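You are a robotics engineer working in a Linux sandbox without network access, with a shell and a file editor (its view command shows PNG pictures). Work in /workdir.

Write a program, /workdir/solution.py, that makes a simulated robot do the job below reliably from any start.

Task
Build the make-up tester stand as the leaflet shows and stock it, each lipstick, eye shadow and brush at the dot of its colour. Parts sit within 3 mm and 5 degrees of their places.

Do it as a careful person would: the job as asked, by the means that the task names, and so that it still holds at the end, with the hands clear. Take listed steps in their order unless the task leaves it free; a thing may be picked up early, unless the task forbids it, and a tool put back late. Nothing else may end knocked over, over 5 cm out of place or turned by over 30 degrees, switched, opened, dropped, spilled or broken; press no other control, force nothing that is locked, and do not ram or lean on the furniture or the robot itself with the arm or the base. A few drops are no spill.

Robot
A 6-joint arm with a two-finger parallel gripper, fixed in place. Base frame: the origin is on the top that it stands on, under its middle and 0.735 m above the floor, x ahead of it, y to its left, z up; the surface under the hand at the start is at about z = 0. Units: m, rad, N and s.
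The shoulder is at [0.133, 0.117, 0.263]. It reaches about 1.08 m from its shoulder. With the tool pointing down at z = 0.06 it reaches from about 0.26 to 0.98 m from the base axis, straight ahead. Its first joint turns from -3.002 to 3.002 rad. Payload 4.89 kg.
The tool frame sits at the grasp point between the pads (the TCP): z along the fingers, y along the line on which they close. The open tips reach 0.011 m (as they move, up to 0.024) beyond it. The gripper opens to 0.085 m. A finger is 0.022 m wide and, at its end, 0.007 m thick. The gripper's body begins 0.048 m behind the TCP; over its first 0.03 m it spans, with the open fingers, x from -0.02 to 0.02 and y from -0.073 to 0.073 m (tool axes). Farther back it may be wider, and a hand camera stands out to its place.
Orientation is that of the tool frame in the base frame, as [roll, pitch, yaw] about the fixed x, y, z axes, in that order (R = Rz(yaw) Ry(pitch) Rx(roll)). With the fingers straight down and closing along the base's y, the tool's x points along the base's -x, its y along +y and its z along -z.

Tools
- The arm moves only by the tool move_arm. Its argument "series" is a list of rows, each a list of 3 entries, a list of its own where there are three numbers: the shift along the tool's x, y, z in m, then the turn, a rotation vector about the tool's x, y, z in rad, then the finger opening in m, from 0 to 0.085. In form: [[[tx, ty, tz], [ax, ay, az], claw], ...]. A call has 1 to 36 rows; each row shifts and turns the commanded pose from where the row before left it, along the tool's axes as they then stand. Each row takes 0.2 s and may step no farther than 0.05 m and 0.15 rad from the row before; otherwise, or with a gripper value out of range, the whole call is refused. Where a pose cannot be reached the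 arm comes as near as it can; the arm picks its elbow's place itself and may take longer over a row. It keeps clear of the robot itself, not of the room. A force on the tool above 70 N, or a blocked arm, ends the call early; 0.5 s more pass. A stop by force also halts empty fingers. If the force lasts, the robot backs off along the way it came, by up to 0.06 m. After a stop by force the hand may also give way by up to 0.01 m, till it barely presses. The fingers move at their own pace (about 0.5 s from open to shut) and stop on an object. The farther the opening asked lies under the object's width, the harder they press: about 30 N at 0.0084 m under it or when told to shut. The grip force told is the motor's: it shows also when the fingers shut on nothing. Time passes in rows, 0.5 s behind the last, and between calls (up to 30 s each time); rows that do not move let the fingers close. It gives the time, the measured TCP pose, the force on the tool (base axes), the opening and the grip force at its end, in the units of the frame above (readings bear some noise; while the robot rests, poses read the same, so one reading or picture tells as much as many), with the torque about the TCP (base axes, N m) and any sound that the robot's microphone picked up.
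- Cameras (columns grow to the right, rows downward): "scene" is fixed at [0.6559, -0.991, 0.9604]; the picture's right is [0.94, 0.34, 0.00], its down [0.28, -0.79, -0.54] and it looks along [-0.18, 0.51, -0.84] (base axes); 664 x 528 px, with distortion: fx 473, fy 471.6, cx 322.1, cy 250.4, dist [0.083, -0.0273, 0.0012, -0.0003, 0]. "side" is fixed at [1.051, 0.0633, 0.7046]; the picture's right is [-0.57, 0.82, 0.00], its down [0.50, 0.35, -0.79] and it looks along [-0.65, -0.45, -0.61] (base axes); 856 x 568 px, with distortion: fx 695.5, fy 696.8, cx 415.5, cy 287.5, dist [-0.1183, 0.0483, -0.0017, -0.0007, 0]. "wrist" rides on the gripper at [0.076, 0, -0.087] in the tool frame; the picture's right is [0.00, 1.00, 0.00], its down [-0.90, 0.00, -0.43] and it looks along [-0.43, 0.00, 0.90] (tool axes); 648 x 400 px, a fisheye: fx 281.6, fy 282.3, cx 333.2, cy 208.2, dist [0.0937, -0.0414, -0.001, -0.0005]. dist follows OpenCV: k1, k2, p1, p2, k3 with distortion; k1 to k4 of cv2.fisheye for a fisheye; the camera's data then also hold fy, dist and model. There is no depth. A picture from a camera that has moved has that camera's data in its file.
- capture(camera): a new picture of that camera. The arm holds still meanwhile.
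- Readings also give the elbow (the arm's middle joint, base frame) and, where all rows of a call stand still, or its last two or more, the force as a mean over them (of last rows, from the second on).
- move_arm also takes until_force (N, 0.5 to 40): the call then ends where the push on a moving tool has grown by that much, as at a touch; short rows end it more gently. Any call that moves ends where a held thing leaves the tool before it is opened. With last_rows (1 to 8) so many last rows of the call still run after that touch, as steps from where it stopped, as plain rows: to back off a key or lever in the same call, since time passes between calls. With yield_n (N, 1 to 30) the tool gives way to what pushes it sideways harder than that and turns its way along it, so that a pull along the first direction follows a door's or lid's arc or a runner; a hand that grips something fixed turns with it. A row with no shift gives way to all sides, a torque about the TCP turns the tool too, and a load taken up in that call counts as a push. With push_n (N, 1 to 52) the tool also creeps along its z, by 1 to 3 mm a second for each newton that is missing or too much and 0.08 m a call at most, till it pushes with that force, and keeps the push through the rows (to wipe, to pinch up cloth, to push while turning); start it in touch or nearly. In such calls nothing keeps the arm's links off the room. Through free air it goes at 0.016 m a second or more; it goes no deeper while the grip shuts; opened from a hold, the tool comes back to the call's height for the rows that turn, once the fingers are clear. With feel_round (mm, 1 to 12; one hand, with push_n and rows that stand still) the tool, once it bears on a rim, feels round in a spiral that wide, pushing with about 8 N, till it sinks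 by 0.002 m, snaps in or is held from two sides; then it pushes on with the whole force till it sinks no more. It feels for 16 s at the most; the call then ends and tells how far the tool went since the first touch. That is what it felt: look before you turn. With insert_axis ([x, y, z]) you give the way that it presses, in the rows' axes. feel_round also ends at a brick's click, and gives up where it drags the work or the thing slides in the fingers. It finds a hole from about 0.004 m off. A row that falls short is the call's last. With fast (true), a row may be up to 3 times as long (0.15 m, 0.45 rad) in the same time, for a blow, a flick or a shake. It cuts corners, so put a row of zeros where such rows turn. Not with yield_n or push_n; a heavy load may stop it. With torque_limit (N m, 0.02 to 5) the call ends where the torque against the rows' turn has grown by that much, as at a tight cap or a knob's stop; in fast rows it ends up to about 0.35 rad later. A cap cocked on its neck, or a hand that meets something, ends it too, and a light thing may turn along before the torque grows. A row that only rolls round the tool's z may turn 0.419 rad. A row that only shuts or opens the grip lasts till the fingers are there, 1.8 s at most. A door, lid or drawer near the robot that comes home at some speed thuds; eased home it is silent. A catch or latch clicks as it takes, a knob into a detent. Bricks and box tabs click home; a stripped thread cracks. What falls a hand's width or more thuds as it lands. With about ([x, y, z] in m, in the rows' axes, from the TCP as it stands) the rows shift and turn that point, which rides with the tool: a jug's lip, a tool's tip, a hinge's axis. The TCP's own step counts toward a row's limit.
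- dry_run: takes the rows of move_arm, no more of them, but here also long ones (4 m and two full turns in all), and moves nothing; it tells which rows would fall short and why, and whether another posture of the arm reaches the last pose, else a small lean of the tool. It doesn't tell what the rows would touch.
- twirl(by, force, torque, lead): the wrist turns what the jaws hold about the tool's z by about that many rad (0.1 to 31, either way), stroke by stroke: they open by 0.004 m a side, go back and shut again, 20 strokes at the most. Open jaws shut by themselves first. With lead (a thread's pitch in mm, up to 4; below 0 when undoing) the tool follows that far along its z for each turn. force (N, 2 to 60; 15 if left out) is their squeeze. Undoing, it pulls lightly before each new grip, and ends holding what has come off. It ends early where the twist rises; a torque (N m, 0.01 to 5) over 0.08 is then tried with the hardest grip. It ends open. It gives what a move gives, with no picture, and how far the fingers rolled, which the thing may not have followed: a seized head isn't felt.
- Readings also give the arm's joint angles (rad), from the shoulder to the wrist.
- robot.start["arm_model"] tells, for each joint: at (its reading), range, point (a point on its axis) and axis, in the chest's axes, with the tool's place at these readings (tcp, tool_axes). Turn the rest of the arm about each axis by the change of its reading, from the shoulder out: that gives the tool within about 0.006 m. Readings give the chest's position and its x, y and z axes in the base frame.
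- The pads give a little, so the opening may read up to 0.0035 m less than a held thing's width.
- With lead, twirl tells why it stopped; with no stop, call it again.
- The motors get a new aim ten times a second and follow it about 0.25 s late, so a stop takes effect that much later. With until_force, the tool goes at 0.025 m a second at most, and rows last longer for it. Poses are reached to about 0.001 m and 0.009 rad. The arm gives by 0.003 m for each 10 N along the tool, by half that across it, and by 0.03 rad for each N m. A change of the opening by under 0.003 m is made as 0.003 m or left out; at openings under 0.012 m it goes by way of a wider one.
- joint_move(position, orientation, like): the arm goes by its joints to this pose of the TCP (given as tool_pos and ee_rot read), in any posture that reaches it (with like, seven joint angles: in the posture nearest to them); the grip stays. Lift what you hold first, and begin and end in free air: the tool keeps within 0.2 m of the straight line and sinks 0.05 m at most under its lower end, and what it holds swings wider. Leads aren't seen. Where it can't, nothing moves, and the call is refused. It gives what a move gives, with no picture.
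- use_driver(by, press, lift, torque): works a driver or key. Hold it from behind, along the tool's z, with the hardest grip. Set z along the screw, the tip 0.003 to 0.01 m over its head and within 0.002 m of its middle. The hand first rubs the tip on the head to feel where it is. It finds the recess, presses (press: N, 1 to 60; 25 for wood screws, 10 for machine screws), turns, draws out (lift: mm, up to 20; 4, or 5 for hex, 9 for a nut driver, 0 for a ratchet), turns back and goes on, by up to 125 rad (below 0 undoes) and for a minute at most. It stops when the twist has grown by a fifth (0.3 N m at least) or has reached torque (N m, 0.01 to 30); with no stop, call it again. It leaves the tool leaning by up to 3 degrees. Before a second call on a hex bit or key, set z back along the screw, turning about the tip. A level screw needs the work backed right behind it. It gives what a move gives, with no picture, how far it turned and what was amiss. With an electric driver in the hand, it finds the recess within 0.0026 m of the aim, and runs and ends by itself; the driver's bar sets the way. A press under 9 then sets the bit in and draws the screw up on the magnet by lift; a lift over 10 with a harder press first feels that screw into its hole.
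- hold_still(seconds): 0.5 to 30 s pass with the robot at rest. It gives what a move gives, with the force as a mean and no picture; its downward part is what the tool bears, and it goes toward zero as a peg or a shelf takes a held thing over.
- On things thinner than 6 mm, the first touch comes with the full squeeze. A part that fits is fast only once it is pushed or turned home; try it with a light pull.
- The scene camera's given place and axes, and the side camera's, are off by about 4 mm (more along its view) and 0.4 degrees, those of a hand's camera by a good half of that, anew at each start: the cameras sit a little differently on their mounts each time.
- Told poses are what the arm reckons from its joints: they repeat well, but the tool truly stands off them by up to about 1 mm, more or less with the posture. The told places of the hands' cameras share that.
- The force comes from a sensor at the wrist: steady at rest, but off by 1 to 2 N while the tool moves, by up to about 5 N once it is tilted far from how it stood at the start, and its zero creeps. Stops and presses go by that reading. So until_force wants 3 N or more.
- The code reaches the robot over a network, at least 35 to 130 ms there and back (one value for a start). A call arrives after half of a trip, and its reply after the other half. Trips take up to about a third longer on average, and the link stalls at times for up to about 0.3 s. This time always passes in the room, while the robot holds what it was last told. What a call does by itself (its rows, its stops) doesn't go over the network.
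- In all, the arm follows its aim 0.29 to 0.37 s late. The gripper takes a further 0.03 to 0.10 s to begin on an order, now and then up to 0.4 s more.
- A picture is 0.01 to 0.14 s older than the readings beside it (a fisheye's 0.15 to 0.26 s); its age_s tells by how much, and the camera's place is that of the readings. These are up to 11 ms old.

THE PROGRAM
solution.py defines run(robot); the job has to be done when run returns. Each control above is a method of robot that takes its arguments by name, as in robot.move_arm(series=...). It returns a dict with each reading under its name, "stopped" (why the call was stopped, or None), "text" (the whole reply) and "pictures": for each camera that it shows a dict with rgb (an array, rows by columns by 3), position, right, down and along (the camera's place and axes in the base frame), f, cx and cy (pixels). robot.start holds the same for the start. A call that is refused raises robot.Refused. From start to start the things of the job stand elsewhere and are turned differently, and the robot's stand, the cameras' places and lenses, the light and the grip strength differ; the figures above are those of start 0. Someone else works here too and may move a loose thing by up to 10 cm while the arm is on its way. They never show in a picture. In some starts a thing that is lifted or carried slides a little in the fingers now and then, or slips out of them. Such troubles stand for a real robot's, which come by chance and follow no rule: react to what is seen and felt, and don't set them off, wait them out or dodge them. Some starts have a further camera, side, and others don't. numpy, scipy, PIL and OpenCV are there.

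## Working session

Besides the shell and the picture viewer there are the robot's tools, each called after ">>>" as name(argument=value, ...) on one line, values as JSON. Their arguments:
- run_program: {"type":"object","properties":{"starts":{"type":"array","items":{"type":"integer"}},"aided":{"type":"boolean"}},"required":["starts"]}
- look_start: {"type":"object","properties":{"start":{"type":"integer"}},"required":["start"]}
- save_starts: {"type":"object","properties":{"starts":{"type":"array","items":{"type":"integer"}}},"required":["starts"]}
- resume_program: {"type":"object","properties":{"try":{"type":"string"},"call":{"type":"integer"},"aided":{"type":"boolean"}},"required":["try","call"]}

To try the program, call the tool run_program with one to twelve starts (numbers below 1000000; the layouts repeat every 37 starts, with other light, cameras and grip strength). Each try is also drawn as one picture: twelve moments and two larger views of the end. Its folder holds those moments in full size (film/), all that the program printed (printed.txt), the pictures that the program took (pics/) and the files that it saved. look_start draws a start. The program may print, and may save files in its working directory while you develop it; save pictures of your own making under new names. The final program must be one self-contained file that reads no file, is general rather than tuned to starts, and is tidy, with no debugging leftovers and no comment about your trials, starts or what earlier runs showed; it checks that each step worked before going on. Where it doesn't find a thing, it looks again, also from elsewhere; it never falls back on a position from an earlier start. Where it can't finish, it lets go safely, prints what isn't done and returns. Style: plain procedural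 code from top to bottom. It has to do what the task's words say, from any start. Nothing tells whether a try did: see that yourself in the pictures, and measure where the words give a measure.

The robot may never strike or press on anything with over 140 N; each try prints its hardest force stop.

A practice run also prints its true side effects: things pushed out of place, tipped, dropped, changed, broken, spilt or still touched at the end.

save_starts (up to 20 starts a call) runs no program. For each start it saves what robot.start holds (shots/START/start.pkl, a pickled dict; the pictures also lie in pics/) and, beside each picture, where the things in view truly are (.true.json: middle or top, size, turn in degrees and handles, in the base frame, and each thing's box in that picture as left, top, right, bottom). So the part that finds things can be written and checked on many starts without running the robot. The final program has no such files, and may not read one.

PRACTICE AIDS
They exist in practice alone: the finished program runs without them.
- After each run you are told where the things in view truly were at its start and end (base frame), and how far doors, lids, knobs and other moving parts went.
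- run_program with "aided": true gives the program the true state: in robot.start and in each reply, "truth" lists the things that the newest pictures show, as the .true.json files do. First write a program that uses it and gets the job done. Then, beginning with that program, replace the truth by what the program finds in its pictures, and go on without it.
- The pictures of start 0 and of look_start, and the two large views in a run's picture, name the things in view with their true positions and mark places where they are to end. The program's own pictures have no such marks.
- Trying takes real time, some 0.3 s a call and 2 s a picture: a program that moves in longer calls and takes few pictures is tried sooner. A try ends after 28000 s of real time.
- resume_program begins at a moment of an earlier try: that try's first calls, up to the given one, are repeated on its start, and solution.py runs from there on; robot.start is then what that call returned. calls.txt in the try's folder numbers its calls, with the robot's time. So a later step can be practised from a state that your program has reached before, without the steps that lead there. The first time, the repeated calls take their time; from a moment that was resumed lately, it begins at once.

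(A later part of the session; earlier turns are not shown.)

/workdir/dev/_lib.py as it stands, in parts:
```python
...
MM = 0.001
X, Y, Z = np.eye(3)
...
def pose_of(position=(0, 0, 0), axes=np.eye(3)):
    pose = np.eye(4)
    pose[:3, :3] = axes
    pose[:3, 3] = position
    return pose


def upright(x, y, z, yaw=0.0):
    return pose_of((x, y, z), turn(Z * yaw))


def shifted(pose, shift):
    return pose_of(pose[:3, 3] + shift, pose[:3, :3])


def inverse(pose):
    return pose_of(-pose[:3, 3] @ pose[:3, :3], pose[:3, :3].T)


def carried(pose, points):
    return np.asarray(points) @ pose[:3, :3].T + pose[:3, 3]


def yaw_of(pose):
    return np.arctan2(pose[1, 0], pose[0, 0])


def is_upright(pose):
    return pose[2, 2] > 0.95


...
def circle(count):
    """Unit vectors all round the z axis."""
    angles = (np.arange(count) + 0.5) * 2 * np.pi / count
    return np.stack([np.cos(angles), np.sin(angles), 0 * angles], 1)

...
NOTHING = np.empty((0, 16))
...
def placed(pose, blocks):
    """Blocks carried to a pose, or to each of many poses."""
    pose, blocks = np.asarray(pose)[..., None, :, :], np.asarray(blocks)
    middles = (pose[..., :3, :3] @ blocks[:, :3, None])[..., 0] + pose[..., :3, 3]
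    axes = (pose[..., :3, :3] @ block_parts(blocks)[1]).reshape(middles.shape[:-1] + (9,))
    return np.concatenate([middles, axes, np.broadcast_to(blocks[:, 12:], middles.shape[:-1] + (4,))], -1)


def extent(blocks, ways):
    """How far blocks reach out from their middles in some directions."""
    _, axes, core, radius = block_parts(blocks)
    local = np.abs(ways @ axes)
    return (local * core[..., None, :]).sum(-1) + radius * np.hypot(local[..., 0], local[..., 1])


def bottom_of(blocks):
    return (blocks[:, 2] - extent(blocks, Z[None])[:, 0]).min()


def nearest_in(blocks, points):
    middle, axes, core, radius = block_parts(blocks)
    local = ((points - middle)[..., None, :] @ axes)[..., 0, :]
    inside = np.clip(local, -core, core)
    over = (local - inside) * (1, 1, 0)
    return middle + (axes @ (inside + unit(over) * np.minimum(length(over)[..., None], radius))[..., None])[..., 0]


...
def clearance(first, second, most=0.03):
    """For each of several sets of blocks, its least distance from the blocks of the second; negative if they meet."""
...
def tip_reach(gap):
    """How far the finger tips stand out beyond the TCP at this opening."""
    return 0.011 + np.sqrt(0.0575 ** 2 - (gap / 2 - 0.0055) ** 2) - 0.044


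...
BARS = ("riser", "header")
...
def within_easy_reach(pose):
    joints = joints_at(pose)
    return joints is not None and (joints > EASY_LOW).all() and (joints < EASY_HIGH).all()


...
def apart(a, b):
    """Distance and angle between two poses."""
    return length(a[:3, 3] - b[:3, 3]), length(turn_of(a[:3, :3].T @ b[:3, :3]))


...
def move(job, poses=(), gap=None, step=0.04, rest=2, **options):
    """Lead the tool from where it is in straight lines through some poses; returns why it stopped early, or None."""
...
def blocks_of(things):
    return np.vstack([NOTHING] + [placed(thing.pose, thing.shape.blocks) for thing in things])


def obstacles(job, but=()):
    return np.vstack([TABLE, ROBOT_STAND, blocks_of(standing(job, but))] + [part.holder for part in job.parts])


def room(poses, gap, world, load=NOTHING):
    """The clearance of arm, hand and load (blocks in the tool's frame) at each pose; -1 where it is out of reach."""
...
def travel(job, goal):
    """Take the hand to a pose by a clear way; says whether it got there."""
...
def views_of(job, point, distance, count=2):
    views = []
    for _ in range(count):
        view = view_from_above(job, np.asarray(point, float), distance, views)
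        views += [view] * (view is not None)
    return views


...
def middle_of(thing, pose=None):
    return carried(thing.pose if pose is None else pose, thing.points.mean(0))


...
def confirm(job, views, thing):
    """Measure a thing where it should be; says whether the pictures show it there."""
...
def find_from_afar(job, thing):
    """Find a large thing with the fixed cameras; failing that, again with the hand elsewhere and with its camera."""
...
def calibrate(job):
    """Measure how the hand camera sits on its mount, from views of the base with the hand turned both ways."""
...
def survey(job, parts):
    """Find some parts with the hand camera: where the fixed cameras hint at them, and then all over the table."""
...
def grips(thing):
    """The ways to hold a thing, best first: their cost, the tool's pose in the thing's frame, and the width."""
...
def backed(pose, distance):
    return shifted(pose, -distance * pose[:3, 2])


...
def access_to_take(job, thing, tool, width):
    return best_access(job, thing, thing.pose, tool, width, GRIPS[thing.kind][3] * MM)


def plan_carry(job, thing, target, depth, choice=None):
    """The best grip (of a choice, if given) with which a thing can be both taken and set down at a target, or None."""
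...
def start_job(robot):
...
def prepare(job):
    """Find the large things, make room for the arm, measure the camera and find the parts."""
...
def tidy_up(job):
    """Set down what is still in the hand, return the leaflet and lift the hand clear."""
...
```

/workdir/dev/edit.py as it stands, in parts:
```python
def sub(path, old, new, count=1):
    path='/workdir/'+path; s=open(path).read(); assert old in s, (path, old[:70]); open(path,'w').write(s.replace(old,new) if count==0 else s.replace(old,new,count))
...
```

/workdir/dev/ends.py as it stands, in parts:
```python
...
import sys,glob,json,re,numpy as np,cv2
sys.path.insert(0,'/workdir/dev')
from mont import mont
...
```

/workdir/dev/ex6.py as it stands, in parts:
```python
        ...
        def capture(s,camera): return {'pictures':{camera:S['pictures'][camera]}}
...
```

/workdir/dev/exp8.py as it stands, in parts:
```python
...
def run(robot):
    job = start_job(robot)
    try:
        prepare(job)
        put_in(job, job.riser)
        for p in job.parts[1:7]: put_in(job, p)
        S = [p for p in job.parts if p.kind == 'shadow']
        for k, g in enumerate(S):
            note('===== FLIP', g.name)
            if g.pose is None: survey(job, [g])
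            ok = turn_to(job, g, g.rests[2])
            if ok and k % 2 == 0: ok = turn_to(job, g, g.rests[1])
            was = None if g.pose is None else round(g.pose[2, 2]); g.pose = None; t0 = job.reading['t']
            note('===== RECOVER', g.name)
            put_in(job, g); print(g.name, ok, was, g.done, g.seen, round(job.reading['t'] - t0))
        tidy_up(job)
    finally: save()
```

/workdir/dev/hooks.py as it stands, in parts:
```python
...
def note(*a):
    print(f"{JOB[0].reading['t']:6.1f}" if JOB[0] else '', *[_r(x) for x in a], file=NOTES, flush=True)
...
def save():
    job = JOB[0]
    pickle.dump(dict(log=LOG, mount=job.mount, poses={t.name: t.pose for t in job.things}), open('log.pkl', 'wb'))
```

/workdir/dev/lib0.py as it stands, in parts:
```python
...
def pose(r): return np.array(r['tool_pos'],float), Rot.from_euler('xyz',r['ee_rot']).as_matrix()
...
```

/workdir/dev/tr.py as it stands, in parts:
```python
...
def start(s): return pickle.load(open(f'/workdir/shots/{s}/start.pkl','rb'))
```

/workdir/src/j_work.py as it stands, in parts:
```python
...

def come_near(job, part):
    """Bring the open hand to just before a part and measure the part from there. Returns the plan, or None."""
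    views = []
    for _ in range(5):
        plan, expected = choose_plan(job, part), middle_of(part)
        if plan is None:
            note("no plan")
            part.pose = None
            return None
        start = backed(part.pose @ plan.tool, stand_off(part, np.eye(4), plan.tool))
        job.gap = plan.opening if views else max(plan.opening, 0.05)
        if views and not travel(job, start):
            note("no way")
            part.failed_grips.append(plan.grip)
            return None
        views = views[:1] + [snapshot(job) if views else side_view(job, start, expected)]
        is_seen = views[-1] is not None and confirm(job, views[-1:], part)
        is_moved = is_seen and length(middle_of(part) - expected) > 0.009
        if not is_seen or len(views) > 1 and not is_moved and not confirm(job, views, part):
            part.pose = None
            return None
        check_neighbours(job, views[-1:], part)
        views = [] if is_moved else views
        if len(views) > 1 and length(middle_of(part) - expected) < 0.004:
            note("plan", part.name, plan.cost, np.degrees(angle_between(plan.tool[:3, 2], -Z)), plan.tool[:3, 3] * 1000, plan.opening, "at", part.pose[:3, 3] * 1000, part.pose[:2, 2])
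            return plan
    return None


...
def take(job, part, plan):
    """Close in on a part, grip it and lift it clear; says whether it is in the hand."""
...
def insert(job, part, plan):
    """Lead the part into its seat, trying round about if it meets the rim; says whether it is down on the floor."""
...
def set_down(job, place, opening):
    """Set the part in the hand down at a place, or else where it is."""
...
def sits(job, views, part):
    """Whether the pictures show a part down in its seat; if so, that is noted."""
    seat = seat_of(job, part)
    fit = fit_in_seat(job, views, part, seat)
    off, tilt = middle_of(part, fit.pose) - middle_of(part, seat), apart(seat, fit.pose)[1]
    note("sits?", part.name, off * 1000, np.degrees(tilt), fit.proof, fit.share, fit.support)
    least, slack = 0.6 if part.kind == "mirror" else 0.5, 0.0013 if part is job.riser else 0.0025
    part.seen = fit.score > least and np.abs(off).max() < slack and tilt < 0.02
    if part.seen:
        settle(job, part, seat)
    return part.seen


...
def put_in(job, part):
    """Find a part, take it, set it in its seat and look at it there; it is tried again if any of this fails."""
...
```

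View /workdir/v/a.png

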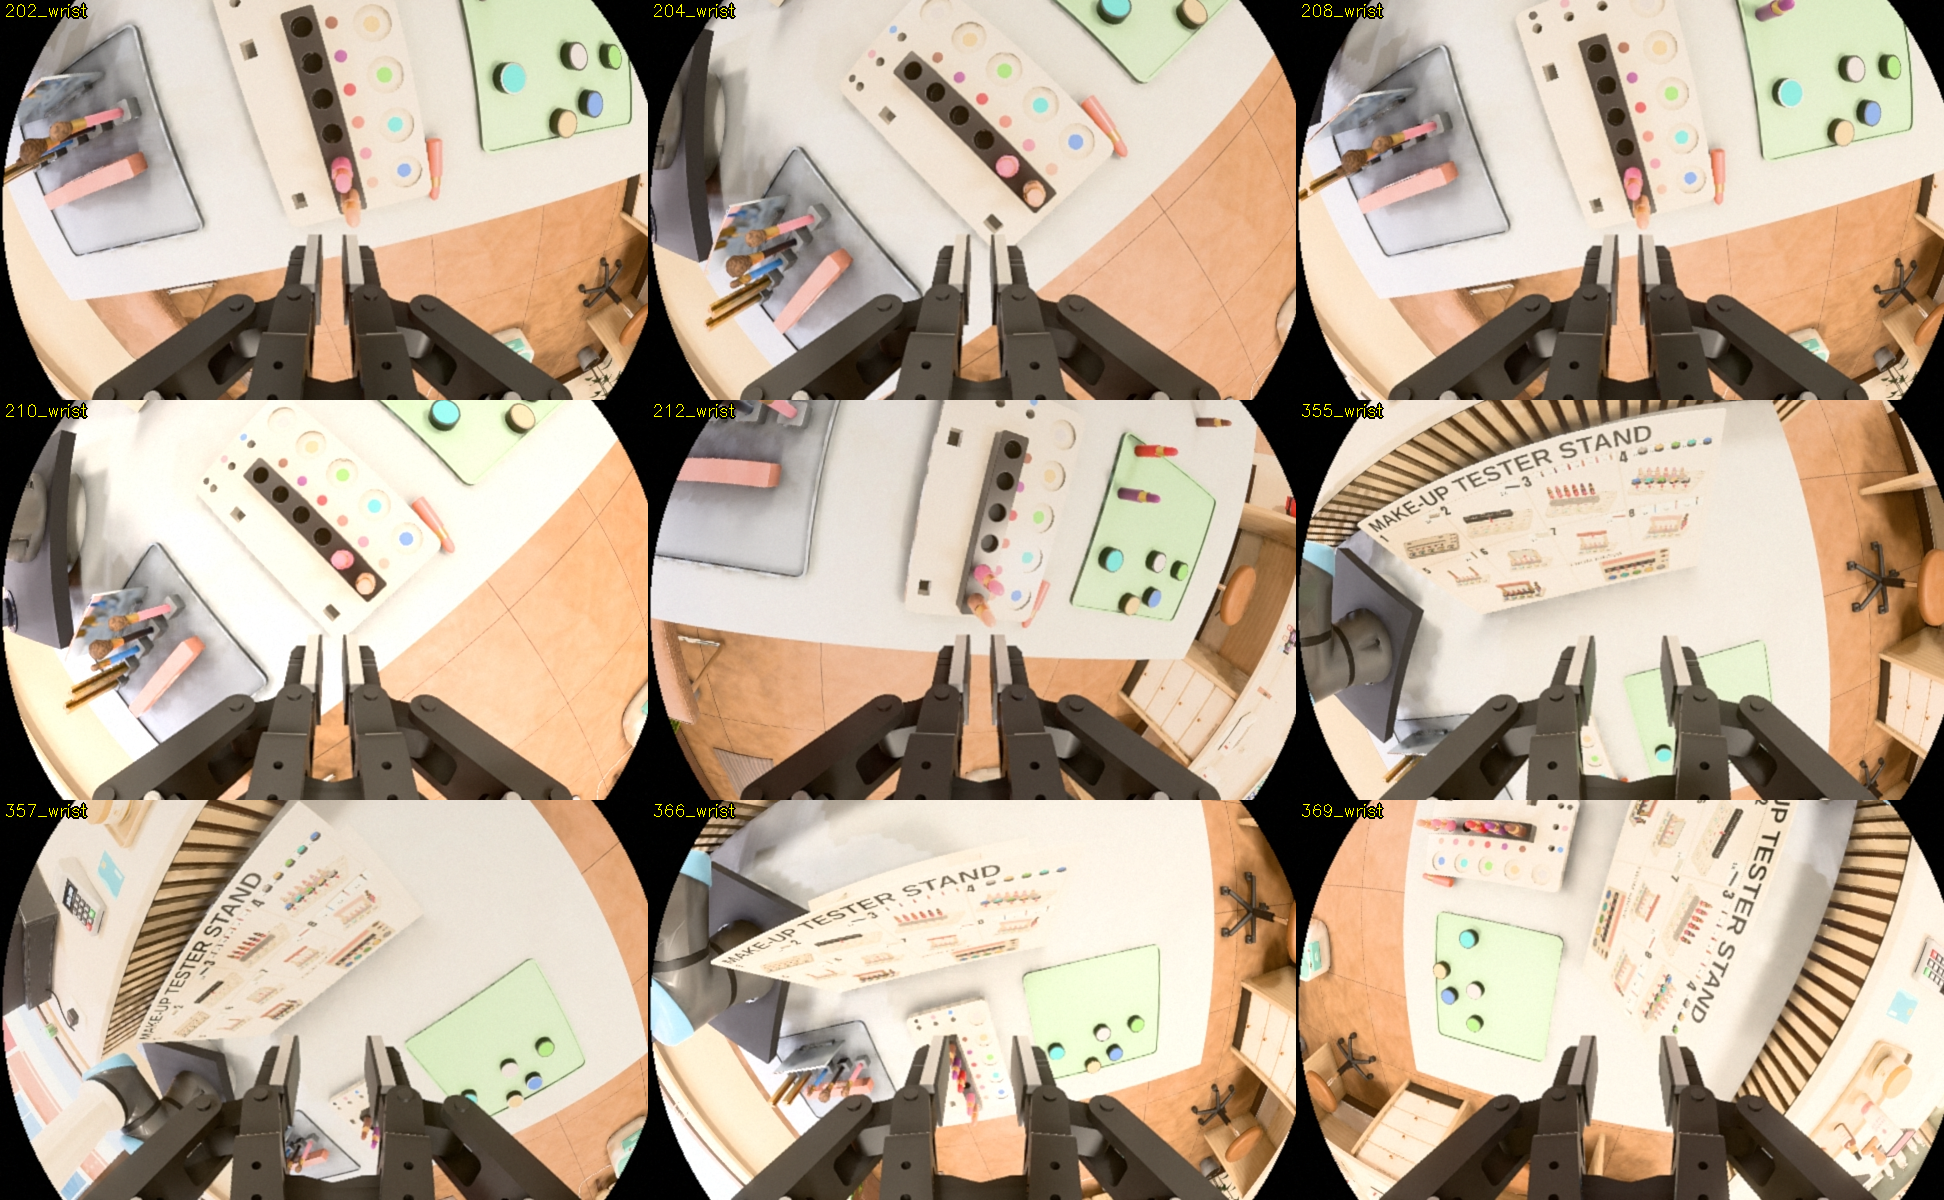

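```bash
cd /workdir; cat > /tmp/ed.py <<'EOF'
import sys; sys.path.insert(0,'/workdir/dev')
from edit import sub,cut
sub('src/j_work.py','''def come_near(job, part):''','''def plan_stroke(job, part):
    """Where to set the shut fingers on a fallen part, and the stroke that gives it the most room; or None.

    A round part rolls: it goes half as far as the fingers, and must not run out from under them.
    """
    own, world, choices = blocks_of([part]), obstacles(job, [part]), []
    walls = world[world[:, 2] + extent(world, Z[None])[:, 0] > bottom_of(own) + 0.004]
    top, before = nearest_in(own[0], own[0, :3] + Z * 0.02), clearance(own[None], walls)[0]
    for way, behind, side in product(circle(36), np.arange(-7, 9, 1.5) * MM, (1, -1)):
        touch = pose_of(top - way * behind + Z * tip_reach(0), np.array([side * way, side * np.cross(way, Z), -Z]).T)
        choices += [(touch, 2 * way * (0.009 + behind))] * int(within_easy_reach(touch))
    ends = [[shifted(part.pose, stroke * share) for _, stroke in choices] for share in (0.5, 1)]
    after = np.min([clearance(placed(np.reshape(poses, (-1, 4, 4)), part.shape.blocks), walls) for poses in ends], 0)
    for i in np.argsort(-after)[:(after > before + 0.001).sum()]:
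        touch, stroke = choices[i]
        if room([backed(touch, 0.025), backed(touch, -0.001), shifted(touch, stroke)], 0, world).min() > 0.001:
            note("stroke", before, after[i], stroke * 1000)
            return touch, stroke
    return None


def draw_out(job, part):
    """Draw a fallen part that the fingers cannot get round away from what is beside it."""
    plan = confirm(job, views_of(job, middle_of(part), 0.22), part) and plan_stroke(job, part)
    if plan:
        (touch, stroke), job.gap = plan, 0
        if travel(job, backed(touch, 0.025)):
            move(job, [backed(touch, 0.007)], until_force=4) or move(job, [backed(touch, -0.004)], until_force=4)
            note("touch top", job.reading["stopped"], (job.hand - touch)[:3, 3] * 1000, job.reading["wrist_force"])
            if job.reading["stopped"] and apart(job.hand, touch)[0] < 0.003:
                move(job, [shifted(job.hand, stroke)], step=0.002, rest=3, push_n=5)
                note("drawn", job.reading["stopped"], (job.hand - touch)[:3, 3] * 1000, job.reading["wrist_force"])
            move(job, [backed(job.hand, 0.025)], step=0.005)


def come_near(job, part):''')
sub('src/j_work.py','''            note("no plan")
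            part.pose = None
''','''            note("no plan")
            if not is_upright(part.pose):
                draw_out(job, part)
            part.pose = None
''')
EOF
python3 /tmp/ed.py
cat > dev/exp9.py <<'EOF'

def run(robot):
    robot.start['pictures'] = {}
    for c in ('wrist', 'scene', 'side'):
        try: robot.start['pictures'][c] = robot.capture(camera=c)['pictures'][c]
        except Exception as e: pass
    job = start_job(robot); job.gap = 0.05
    try:
        find_from_afar(job, job.leaflet)
        job.table = upright(*job.leaflet.pose[:2, 3], 0, yaw_of(job.leaflet.pose))
        find_from_afar(job, job.base)
        for p in job.parts[:3]: p.holder = placed(job.base.pose @ p.seat, p.shape.blocks)
        calibrate(job)
        for p in job.parts[:3]: p.holder = NOTHING; p.done = p.seen = True; p.pose = p.last = job.base.pose @ p.seat
        o = job.parts[3]; o.lost = True; o.last = upright(0.683, -0.044, 0)
        survey(job, [p for p in job.parts if not p.done])
        job.vacated = [np.array(middle_of(job.parts[4]))]
        put_in(job, job.parts[4])
        note('===== RECOVER'); put_in(job, o); print(o.done, o.seen)
    finally: save()
EOF
dev/build.sh dev/exp9.py
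```

```text
(no output)
```

>>> resume_program(try="059_start172", call=173)

```text
start 172: the program ran to its end; ended at 648 s after 120 calls; force stops 0; side effects: none; picture: runs/060_start172/film.png
truly, at the start (base frame, m): tester stand base middle [0.537, -0.03, 0.012], turned 136.0 degrees; lipstick riser middle [0.345, -0.316, 0.018], turned 43.0 degrees; beige lipstick middle [0.698, 0.19, 0.04], turned 3.0 degrees; pink lipstick middle [0.606, 0.281, 0.036], turned 91.0 degrees; orange lipstick middle [0.756, 0.255, 0.04], turned 106.0 degrees; red lipstick middle [0.573, 0.206, 0.04], turned -130.0 degrees; purple lipstick middle [0.616, 0.151, 0.04], turned 48.0 degrees; brown lipstick middle [0.58, 0.391, 0.036], turned -119.0 degrees; blue eye shadow middle [0.817, 0.156, 0.013], turned 127.0 degrees; teal eye shadow middle [0.693, 0.092, 0.013], turned 139.0 degrees; green eye shadow middle [0.81, 0.237, 0.013], turned 45.0 degrees; yellow eye shadow middle [0.793, 0.104, 0.013], turned -46.0 degrees; grey eye shadow middle [0.753, 0.18, 0.013], turned 45.0 degrees; bronzer brush middle [0.301, -0.188, 0.071], turned 43.0 degrees; blush brush middle [0.338, -0.154, 0.067], turned 43.0 degrees; eye brush middle [0.264, -0.222, 0.062], turned 43.0 degrees
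truly, at the end (base frame, m): tester stand base middle [0.537, -0.03, 0.012], turned 136.0 degrees; lipstick riser middle [0.548, -0.051, 0.031], turned -44.0 degrees; beige lipstick middle [0.607, -0.108, 0.066], turned -101.0 degrees; pink lipstick middle [0.583, -0.085, 0.066], turned 47.0 degrees; orange lipstick middle [0.559, -0.063, 0.066], turned -150.0 degrees; red lipstick middle [0.536, -0.039, 0.066], turned 142.0 degrees; purple lipstick middle [0.616, 0.151, 0.04], turned 48.0 degrees; brown lipstick middle [0.58, 0.391, 0.036], turned -119.0 degrees; blue eye shadow middle [0.817, 0.156, 0.013], turned 127.0 degrees; teal eye shadow middle [0.693, 0.092, 0.013], turned 139.0 degrees; green eye shadow middle [0.81, 0.237, 0.013], turned 45.0 degrees; yellow eye shadow middle [0.793, 0.104, 0.013], turned -46.0 degrees; grey eye shadow middle [0.753, 0.18, 0.013], turned 45.0 degrees; bronzer brush middle [0.301, -0.188, 0.071], turned 43.0 degrees; blush brush middle [0.338, -0.154, 0.067], turned 43.0 degrees; eye brush middle [0.264, -0.222, 0.062], turned 43.0 degrees
True True
```

```bash
cd /workdir; sed -n '/RECOVER/,$p' runs/060_start172/notes.txt | grep -v " sight \| host \|costs" | cut -c1-220; ls runs/060_start172/pics | grep png | tail -32 | tr '\n' ' '
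```

```text
 490.1 ===== RECOVER
 490.1 detour False
 490.1 no plan
 499.6 confirm orange lipstick [-0.1615, -0.588, -0.3098] 0.4888 0.7382 0.7021
 499.6 stroke 0.0006 0.0086 [11.3137, 11.3137, 0.0]
 512.1 touch top stopped in row 3: the force on the tool changed by as much as was asked; the commanded pose now lies on the row's line, as far along as the tool got [-0.0358, -0.66, -0.8133] [-0.1, -0.1, 0.8]
 515.0 drawn None [12.3642, 10.14, -0.6133] [1.1, -2.9, 5.5]
 517.4 visit [0.6847, -0.0383, 0.0]
 529.5 confirm purple lipstick [0.0232, 1.2033, -1.7013] 0.8441 0.8255 0.2733
 529.5 confirm teal eye shadow [0.3252, -0.0467, -0.5053] 0.8162 0.7148 0.4784
 529.5 confirm yellow eye shadow [0.0938, -0.749, 0.3753] 0.8746 0.7769 0.7513
 529.5 detour False
 529.5 no plan
 539.4 confirm orange lipstick [-0.8518, -0.6019, 2.1858] 0.4204 0.7268 0.7268
 539.4 stroke 0.0076 0.0231 [21.9203, 21.9203, 0.0]
 552.7 touch top None [0.4204, -0.112, -2.402] [0.3, 0.3, 3.2]
 554.8 visit [0.6831, -0.0393, 0.0]
 567.0 confirm purple lipstick [-0.8008, -0.5655, 1.2063] 0.7884 0.7608 0.51
 567.0 confirm teal eye shadow [-0.9886, -0.0872, 0.2965] 0.8347 0.8326 0.8326
 567.0 confirm yellow eye shadow [-1.2918, -0.0335, -0.0619] 0.9324 0.628 0.3283
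 567.0 detour False
 567.0 no plan
 576.1 confirm orange lipstick [-0.6566, -0.5509, 0.295] 0.498 0.7471 0.7471
 576.1 stroke 0.0051 0.0176 [17.6777, 17.6777, 0.0]
 584.1 touch top stopped in row 3: the force on the tool changed by as much as was asked; the commanded pose now lies on the row's line, as far along as the tool got [0.2578, 0.0359, -1.7983] [-0.3, 0.3, 0.1]
 588.0 drawn None [18.3578, 16.6359, -1.6983] [0.3, -1.7, 4.9]
 590.1 visit [0.6915, -0.0302, 0.0]
 603.1 confirm purple lipstick [-0.0602, -0.11, -0.1904] 0.7577 0.7841 0.5233
 603.1 confirm teal eye shadow [-0.0285, -0.2091, 0.5727] 0.8393 0.7724 0.7724
 603.1 confirm yellow eye shadow [0.1347, 0.0257, 0.0168] 0.9256 0.6652 0.4485
 603.1 confirm grey eye shadow [-1.042, 0.1218, -0.2898] 0.8589 0.8712 0.2911
 613.2 confirm orange lipstick [1.9417, -0.6004, 0.0] 0.4645 0.8507 0.8507
 619.0 confirm orange lipstick [-1.3638, 0.4995, -0.0001] 0.2 0.7712 0.7712
 619.0 confirm orange lipstick [-0.195, 0.305, -1.735] 0.4192 0.7841 0.7841
 619.0 plan orange lipstick 2.5177 45.0 [-17.9558, 0.0, 45.9558] 0.024 at [672.6927, -2.628, 8.0413] [0.6254, -0.7803]
 626.1 grip None [-0.0457, -0.2248, -0.4079] 0.0182 32.2 [-0.7, -1.8, 0.3]
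 628.0 lifted 0.0182 -0.7
 635.6 hold [-0.18, 0.65, 0.01, -0.0, -0.01, 0.01, 0.76, 0.67] [-0.05, 0.65, 0.05, -0.0, -0.14, 0.01, 0.77, 0.68]
 640.9 touch 4 True [0.2009, 0.3531, 0.766] [-0.4, 2.4, 0.7] [-0.31, -0.17, -0.16]
 647.9 sits? orange lipstick [-0.0269, 0.0974, 0.5298] 0.183 0.345 0.7921 0.3174
236_wrist.png 238_wrist.png 240_wrist.png 248_wrist.png 254_wrist.png 257_wrist.png 259_wrist.png 261_wrist.png 269_scene.png 270_side.png 272_wrist.png 274_wrist.png 276_wrist.png 278_wrist.png 280_wrist.png 287_scene.png 288_side.png 290_wrist.png 292_wrist.png 294_wrist.png 296_wrist.png 298_wrist.png 305_scene.png 306_side.png 308_wrist.png 310_wrist.png 312_wrist.png 315_wrist.png 317_wrist.png 325_wrist.png 331_wrist.png 333_wrist.png 
```

```bash
cd /workdir; cat > /tmp/ed.py <<'EOF'
import sys; sys.path.insert(0,'/workdir/dev')
from edit import sub,cut
sub('src/j_work.py','views_of(job, middle_of(part), 0.22), part) and plan_stroke','views_of(job, middle_of(part), 0.22, 3), part) and plan_stroke')
sub('src/j_work.py','move(job, [backed(touch, -0.004)], until_force=4)','move(job, [backed(touch, -0.007)], until_force=4)')
sub('src/j_work.py','''and apart(job.hand, touch)[0] < 0.003:''','''and -0.005 < job.hand[2, 3] - touch[2, 3] < 0.0025:''')
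EOF
python3 /tmp/ed.py
cat > dev/exp10.py <<'EOF'

_choose = choose_plan
def lay_by_base(job, g, rng):
    global choose_plan
    chosen = []
    def forced(job, part):
        use = [(c, t, w) for c, t, w in grips(part) if access_to_take(job, part, t, w)]
        rest = part.rests[1]; rest = shifted(rest, -middle_of(part, rest) * (1, 1, 0))
        ax = 0 if part.kind in BARS else 2
        rest = upright(0, 0, 0, -np.arctan2(rest[1, ax], rest[0, ax])) @ rest
        opts = []
        for k, (half, span) in enumerate(((0.082, 0.09), (0.135, 0.04), (0.082, 0.09), (0.135, 0.04))):
            for u in np.linspace(-span, span, 5):
                for f in (0, np.pi):
                    F = job.base.pose @ upright(0, 0, 0, k * np.pi / 2)
                    T = F @ upright(u, -half - 0.036, 0.002, f) @ rest
                    y = carried(inverse(job.table), middle_of(part, T))[1]
                    if -0.27 < y < 0 and clearance(placed([T], part.shape.blocks), obstacles(job, [part, job.base])[1:], 0.08)[0] > 0.06:
                        opts.append((T, F[:3, 1]))
        for i in chosen + list(np.random.default_rng(rng).permutation(len(opts))[:14]) if use else ():
            plan = plan_carry(job, part, opts[i][0], 0, use)
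            if plan:
                chosen[:] = [i]; plan.way = opts[i][1]; return plan
    choose_plan = forced; g.lost = True
    plan = come_near(job, g); ok = plan is not None and take(job, g, plan)
    choose_plan = _choose
    if not ok: g.lost = False; return False
    set_down(job, plan.target @ plan.spin, plan.release)
    m = middle_of(g, plan.target) * (1, 1, 0); job.gap = 0
    for s in (1, -1):
        y = s * plan.way; P = pose_of(m - plan.way * 0.036 + Z * (tip_reach(0) + 0.003), np.array([np.cross(y, -Z), y, -Z]).T)
        if within_easy_reach(P) and travel(job, backed(P, 0.05)):
            move(job, [P], until_force=6)
            half = 0.0115 if g.kind in BARS else 0.0087 if g.kind == 'lipstick' else 0.008 if g.kind == 'post' else 0.0051
            move(job, [shifted(job.hand, plan.way * (0.072 - 0.0075 - 2 * half - 0.001))], step=0.002, until_force=3)
            move(job, [shifted(job.hand, -plan.way * 0.005), shifted(job.hand, -plan.way * 0.005 + Z * 0.05)], step=0.01)
            break
    return True
def run(robot):
    job = start_job(robot)
    try:
        prepare(job)
        put_in(job, job.riser)
        P = job.parts
        for k, g in enumerate([P[1], P[2], P[12], P[13], P[15], P[16], P[17], P[18]]):
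            note('===== LAY', g.name)
            if g.pose is None: survey(job, [g])
            ok = lay_by_base(job, g, k)
            g.pose = None; t0 = job.reading['t']
            note('===== RECOVER', g.name)
            put_in(job, g)
            if not g.done: put_in(job, g)
            print(g.name, ok, g.done, g.seen, round(job.reading['t'] - t0))
            if g.kind == 'post' and not g.done: P[15].done = True
        tidy_up(job)
    finally: save()
EOF
dev/build.sh dev/exp10.py
```

```text
(no output)
```

>>> run_program(starts=[172,163,168,165])

```text
start 172: the program ran to its end; ended at 2197 s after 934 calls; force stops 0; side effects: none; picture: runs/061_start172/film.png
truly, at the start (base frame, m): tester stand base middle [0.537, -0.03, 0.012], turned 136.0 degrees; lipstick riser middle [0.345, -0.316, 0.018], turned 43.0 degrees; beige lipstick middle [0.698, 0.19, 0.04], turned 3.0 degrees; pink lipstick middle [0.606, 0.281, 0.036], turned 91.0 degrees; orange lipstick middle [0.756, 0.255, 0.04], turned 106.0 degrees; red lipstick middle [0.573, 0.206, 0.04], turned -130.0 degrees; purple lipstick middle [0.616, 0.151, 0.04], turned 48.0 degrees; brown lipstick middle [0.58, 0.391, 0.036], turned -119.0 degrees; blue eye shadow middle [0.817, 0.156, 0.013], turned 127.0 degrees; teal eye shadow middle [0.693, 0.092, 0.013], turned 139.0 degrees; green eye shadow middle [0.81, 0.237, 0.013], turned 45.0 degrees; yellow eye shadow middle [0.793, 0.104, 0.013], turned -46.0 degrees; grey eye shadow middle [0.753, 0.18, 0.013], turned 45.0 degrees; bronzer brush middle [0.301, -0.188, 0.071], turned 43.0 degrees; blush brush middle [0.338, -0.154, 0.067], turned 43.0 degrees; eye brush middle [0.264, -0.222, 0.062], turned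 43.0 degrees
truly, at the end (base frame, m): tester stand base middle [0.537, -0.03, 0.012], turned 136.0 degrees; lipstick riser middle [0.548, -0.052, 0.031], turned -44.0 degrees; beige lipstick middle [0.607, -0.109, 0.066], turned 1.0 degrees; pink lipstick middle [0.583, -0.086, 0.066], turned 87.0 degrees; orange lipstick middle [0.756, 0.255, 0.04], turned 106.0 degrees; red lipstick middle [0.573, 0.206, 0.04], turned -130.0 degrees; purple lipstick middle [0.616, 0.151, 0.04], turned 48.0 degrees; brown lipstick middle [0.58, 0.391, 0.036], turned -119.0 degrees; blue eye shadow middle [0.817, 0.156, 0.013], turned 127.0 degrees; teal eye shadow middle [0.693, 0.093, 0.013], turned 139.0 degrees; green eye shadow middle [0.81, 0.236, 0.013], turned 45.0 degrees; yellow eye shadow middle [0.793, 0.104, 0.013], turned -46.0 degrees; grey eye shadow middle [0.753, 0.18, 0.013], turned 45.0 degrees; bronzer brush middle [0.415, 0.0, 0.072], turned -31.0 degrees; blush brush middle [0.44, 0.027, 0.068], turned 119.0 degrees; eye brush middle [0.465, 0.053, 0.063], turned 170.0 degrees
beige lipstick True True True 434
pink lipstick True True True 236
left post True True True 165
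The right post was not picked up: the fingers did not get it clear.
right post True True True 444
header False True True 73
eye brush True True True 65
blush brush False True True 72
bronzer brush False True True 62

start 163: the program ran to its end; ended at 1591 s after 621 calls; force stops 0; side effects: none; picture: runs/061_start163/film.png
truly, at the start (base frame, m): tester stand base middle [0.441, -0.396, 0.012], turned 81.0 degrees; lipstick riser middle [0.169, -0.422, 0.018], turned 0.0 degrees; beige lipstick middle [0.775, -0.357, 0.04], turned 165.0 degrees; pink lipstick middle [0.699, -0.225, 0.036], turned 139.0 degrees; orange lipstick middle [0.798, -0.31, 0.04], turned -72.0 degrees; red lipstick middle [0.66, -0.261, 0.04], turned 51.0 degrees; purple lipstick middle [0.671, -0.339, 0.04], turned -145.0 degrees; brown lipstick middle [0.884, -0.227, 0.036], turned 39.0 degrees; blue eye shadow middle [0.8, -0.463, 0.013], turned 0.0 degrees; teal eye shadow middle [0.639, -0.394, 0.013], turned 25.0 degrees; green eye shadow middle [0.856, -0.426, 0.013], turned 143.0 degrees; yellow eye shadow middle [0.738, -0.462, 0.013], turned 12.0 degrees; grey eye shadow middle [0.76, -0.405, 0.013], turned 0.0 degrees; bronzer brush middle [0.225, -0.318, 0.071], turned -1.0 degrees; blush brush middle [0.275, -0.319, 0.067], turned -1.0 degrees; eye brush middle [0.175, -0.318, 0.062], turned -1.0 degrees
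truly, at the end (base frame, m): tester stand base middle [0.441, -0.396, 0.012], turned 81.0 degrees; lipstick riser middle [0.43, -0.417, 0.031], turned 81.0 degrees; beige lipstick middle [0.418, -0.498, 0.066], turned 100.0 degrees; pink lipstick middle [0.422, -0.466, 0.066], turned -146.0 degrees; orange lipstick middle [0.797, -0.303, 0.04], turned -72.0 degrees; red lipstick middle [0.66, -0.254, 0.04], turned 50.0 degrees; purple lipstick middle [0.67, -0.332, 0.04], turned -146.0 degrees; brown lipstick middle [0.884, -0.226, 0.036], turned 39.0 degrees; blue eye shadow middle [0.798, -0.456, 0.013], turned -1.0 degrees; teal eye shadow middle [0.638, -0.385, 0.013], turned 25.0 degrees; green eye shadow middle [0.854, -0.419, 0.013], turned 143.0 degrees; yellow eye shadow middle [0.736, -0.454, 0.013], turned 12.0 degrees; grey eye shadow middle [0.758, -0.397, 0.013], turned 0.0 degrees; bronzer brush middle [0.395, -0.277, 0.072], turned -114.0 degrees; blush brush middle [0.432, -0.284, 0.068], turned 66.0 degrees; eye brush middle [0.467, -0.289, 0.063], turned 137.0 degrees
The beige lipstick was not picked up: the fingers did not get it clear.
beige lipstick True True True 219
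pink lipstick True True True 227
left post True True True 181
right post True True True 169
header False True True 65
eye brush True True True 63
blush brush False True True 59
bronzer brush False True True 62

start 168: the program ran to its end; ended at 1773 s after 712 calls; force stops 0; side effects: none; picture: runs/061_start168/film.png
truly, at the start (base frame, m): tester stand base middle [0.537, -0.01, 0.012], turned -33.0 degrees; lipstick riser middle [0.358, -0.289, 0.018], turned 51.0 degrees; beige lipstick middle [0.74, 0.245, 0.04], turned -47.0 degrees; pink lipstick middle [0.656, 0.286, 0.04], turned 146.0 degrees; orange lipstick middle [0.757, 0.276, 0.04], turned 45.0 degrees; red lipstick middle [0.614, 0.244, 0.04], turned -22.0 degrees; purple lipstick middle [0.658, 0.177, 0.04], turned 45.0 degrees; brown lipstick middle [0.716, 0.392, 0.036], turned 56.0 degrees; blue eye shadow middle [0.843, 0.175, 0.013], turned -90.0 degrees; teal eye shadow middle [0.671, 0.121, 0.013], turned -80.0 degrees; green eye shadow middle [0.81, 0.237, 0.013], turned 45.0 degrees; yellow eye shadow middle [0.775, 0.105, 0.013], turned 56.0 degrees; grey eye shadow middle [0.753, 0.18, 0.013], turned 45.0 degrees; bronzer brush middle [0.297, -0.169, 0.071], turned 51.0 degrees; blush brush middle [0.329, -0.13, 0.067], turned 51.0 degrees; eye brush middle [0.266, -0.208, 0.062], turned 51.0 degrees
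truly, at the end (base frame, m): tester stand base middle [0.537, -0.01, 0.012], turned -33.0 degrees; lipstick riser middle [0.523, 0.009, 0.031], turned -33.0 degrees; beige lipstick middle [0.454, 0.054, 0.066], turned -97.0 degrees; pink lipstick middle [0.481, 0.036, 0.066], turned -10.0 degrees; orange lipstick middle [0.757, 0.276, 0.04], turned 45.0 degrees; red lipstick middle [0.615, 0.245, 0.04], turned -22.0 degrees; purple lipstick middle [0.658, 0.177, 0.04], turned 45.0 degrees; brown lipstick middle [0.716, 0.392, 0.036], turned 56.0 degrees; blue eye shadow middle [0.843, 0.176, 0.013], turned -90.0 degrees; teal eye shadow middle [0.671, 0.122, 0.013], turned -80.0 degrees; green eye shadow middle [0.81, 0.237, 0.013], turned 45.0 degrees; yellow eye shadow middle [0.775, 0.105, 0.013], turned 56.0 degrees; grey eye shadow middle [0.754, 0.181, 0.013], turned 45.0 degrees; bronzer brush middle [0.663, -0.017, 0.072], turned 76.0 degrees; blush brush middle [0.643, -0.047, 0.068], turned -33.0 degrees; eye brush middle [0.624, -0.078, 0.063], turned -113.0 degrees
beige lipstick True True True 174
pink lipstick True True True 61
The left post was not picked up: stopped in row 2: the force on the tool changed by as much as was asked; the commanded pose now lies on the row's line, as far along as the tool got
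left post True True True 370
right post False True True 62
header False True True 70
eye brush True True True 118
The blush brush slipped out of the fingers.
blush brush True True True 207
bronzer brush True True True 103

start 165: the program ran to its end; ended at 2452 s after 919 calls; force stops 0; side effects: none; picture: runs/061_start165/film.png
truly, at the start (base frame, m): tester stand base middle [0.538, -0.043, 0.012], turned 37.0 degrees; lipstick riser middle [0.376, -0.286, 0.018], turned 43.0 degrees; beige lipstick middle [0.689, 0.197, 0.04], turned 110.0 degrees; pink lipstick middle [0.648, 0.285, 0.04], turned 133.0 degrees; orange lipstick middle [0.757, 0.276, 0.04], turned 45.0 degrees; red lipstick middle [0.619, 0.216, 0.04], turned 45.0 degrees; purple lipstick middle [0.664, 0.152, 0.04], turned 75.0 degrees; brown lipstick middle [0.767, 0.326, 0.04], turned 68.0 degrees; blue eye shadow middle [0.822, 0.168, 0.013], turned 45.0 degrees; teal eye shadow middle [0.697, 0.124, 0.013], turned 45.0 degrees; green eye shadow middle [0.81, 0.237, 0.013], turned 45.0 degrees; yellow eye shadow middle [0.75, 0.094, 0.013], turned 64.0 degrees; grey eye shadow middle [0.753, 0.18, 0.013], turned 45.0 degrees; bronzer brush middle [0.314, -0.193, 0.071], turned 41.0 degrees; blush brush middle [0.352, -0.16, 0.067], turned 41.0 degrees; eye brush middle [0.276, -0.225, 0.062], turned 41.0 degrees
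truly, at the end (base frame, m): tester stand base middle [0.564, -0.031, 0.012], turned 40.0 degrees; lipstick riser middle [0.542, -0.038, 0.031], turned 40.0 degrees; beige lipstick middle [0.479, -0.092, 0.066], turned -83.0 degrees; pink lipstick middle [0.504, -0.07, 0.066], turned 164.0 degrees; orange lipstick middle [0.758, 0.277, 0.04], turned 45.0 degrees; red lipstick middle [0.62, 0.217, 0.04], turned 45.0 degrees; purple lipstick middle [0.665, 0.154, 0.04], turned 75.0 degrees; brown lipstick middle [0.769, 0.327, 0.04], turned 68.0 degrees; blue eye shadow middle [0.824, 0.169, 0.013], turned 45.0 degrees; teal eye shadow middle [0.698, 0.125, 0.013], turned 45.0 degrees; green eye shadow middle [0.811, 0.238, 0.013], turned 45.0 degrees; yellow eye shadow middle [0.751, 0.095, 0.013], turned 64.0 degrees; grey eye shadow middle [0.754, 0.182, 0.013], turned 45.0 degrees; bronzer brush middle [0.609, 0.088, 0.072], turned -91.0 degrees; blush brush middle [0.462, 0.0, 0.007], turned -46.0 degrees; eye brush middle [0.654, 0.033, 0.063], turned -103.0 degrees
beige lipstick True True True 219
pink lipstick True True True 166
left post True False False 544
right post False True True 74
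header False True False 34
eye brush True True True 144
blush brush True False False 416
The bronzer brush was not picked up: the fingers did not get it clear.
bronzer brush True True True 176
```

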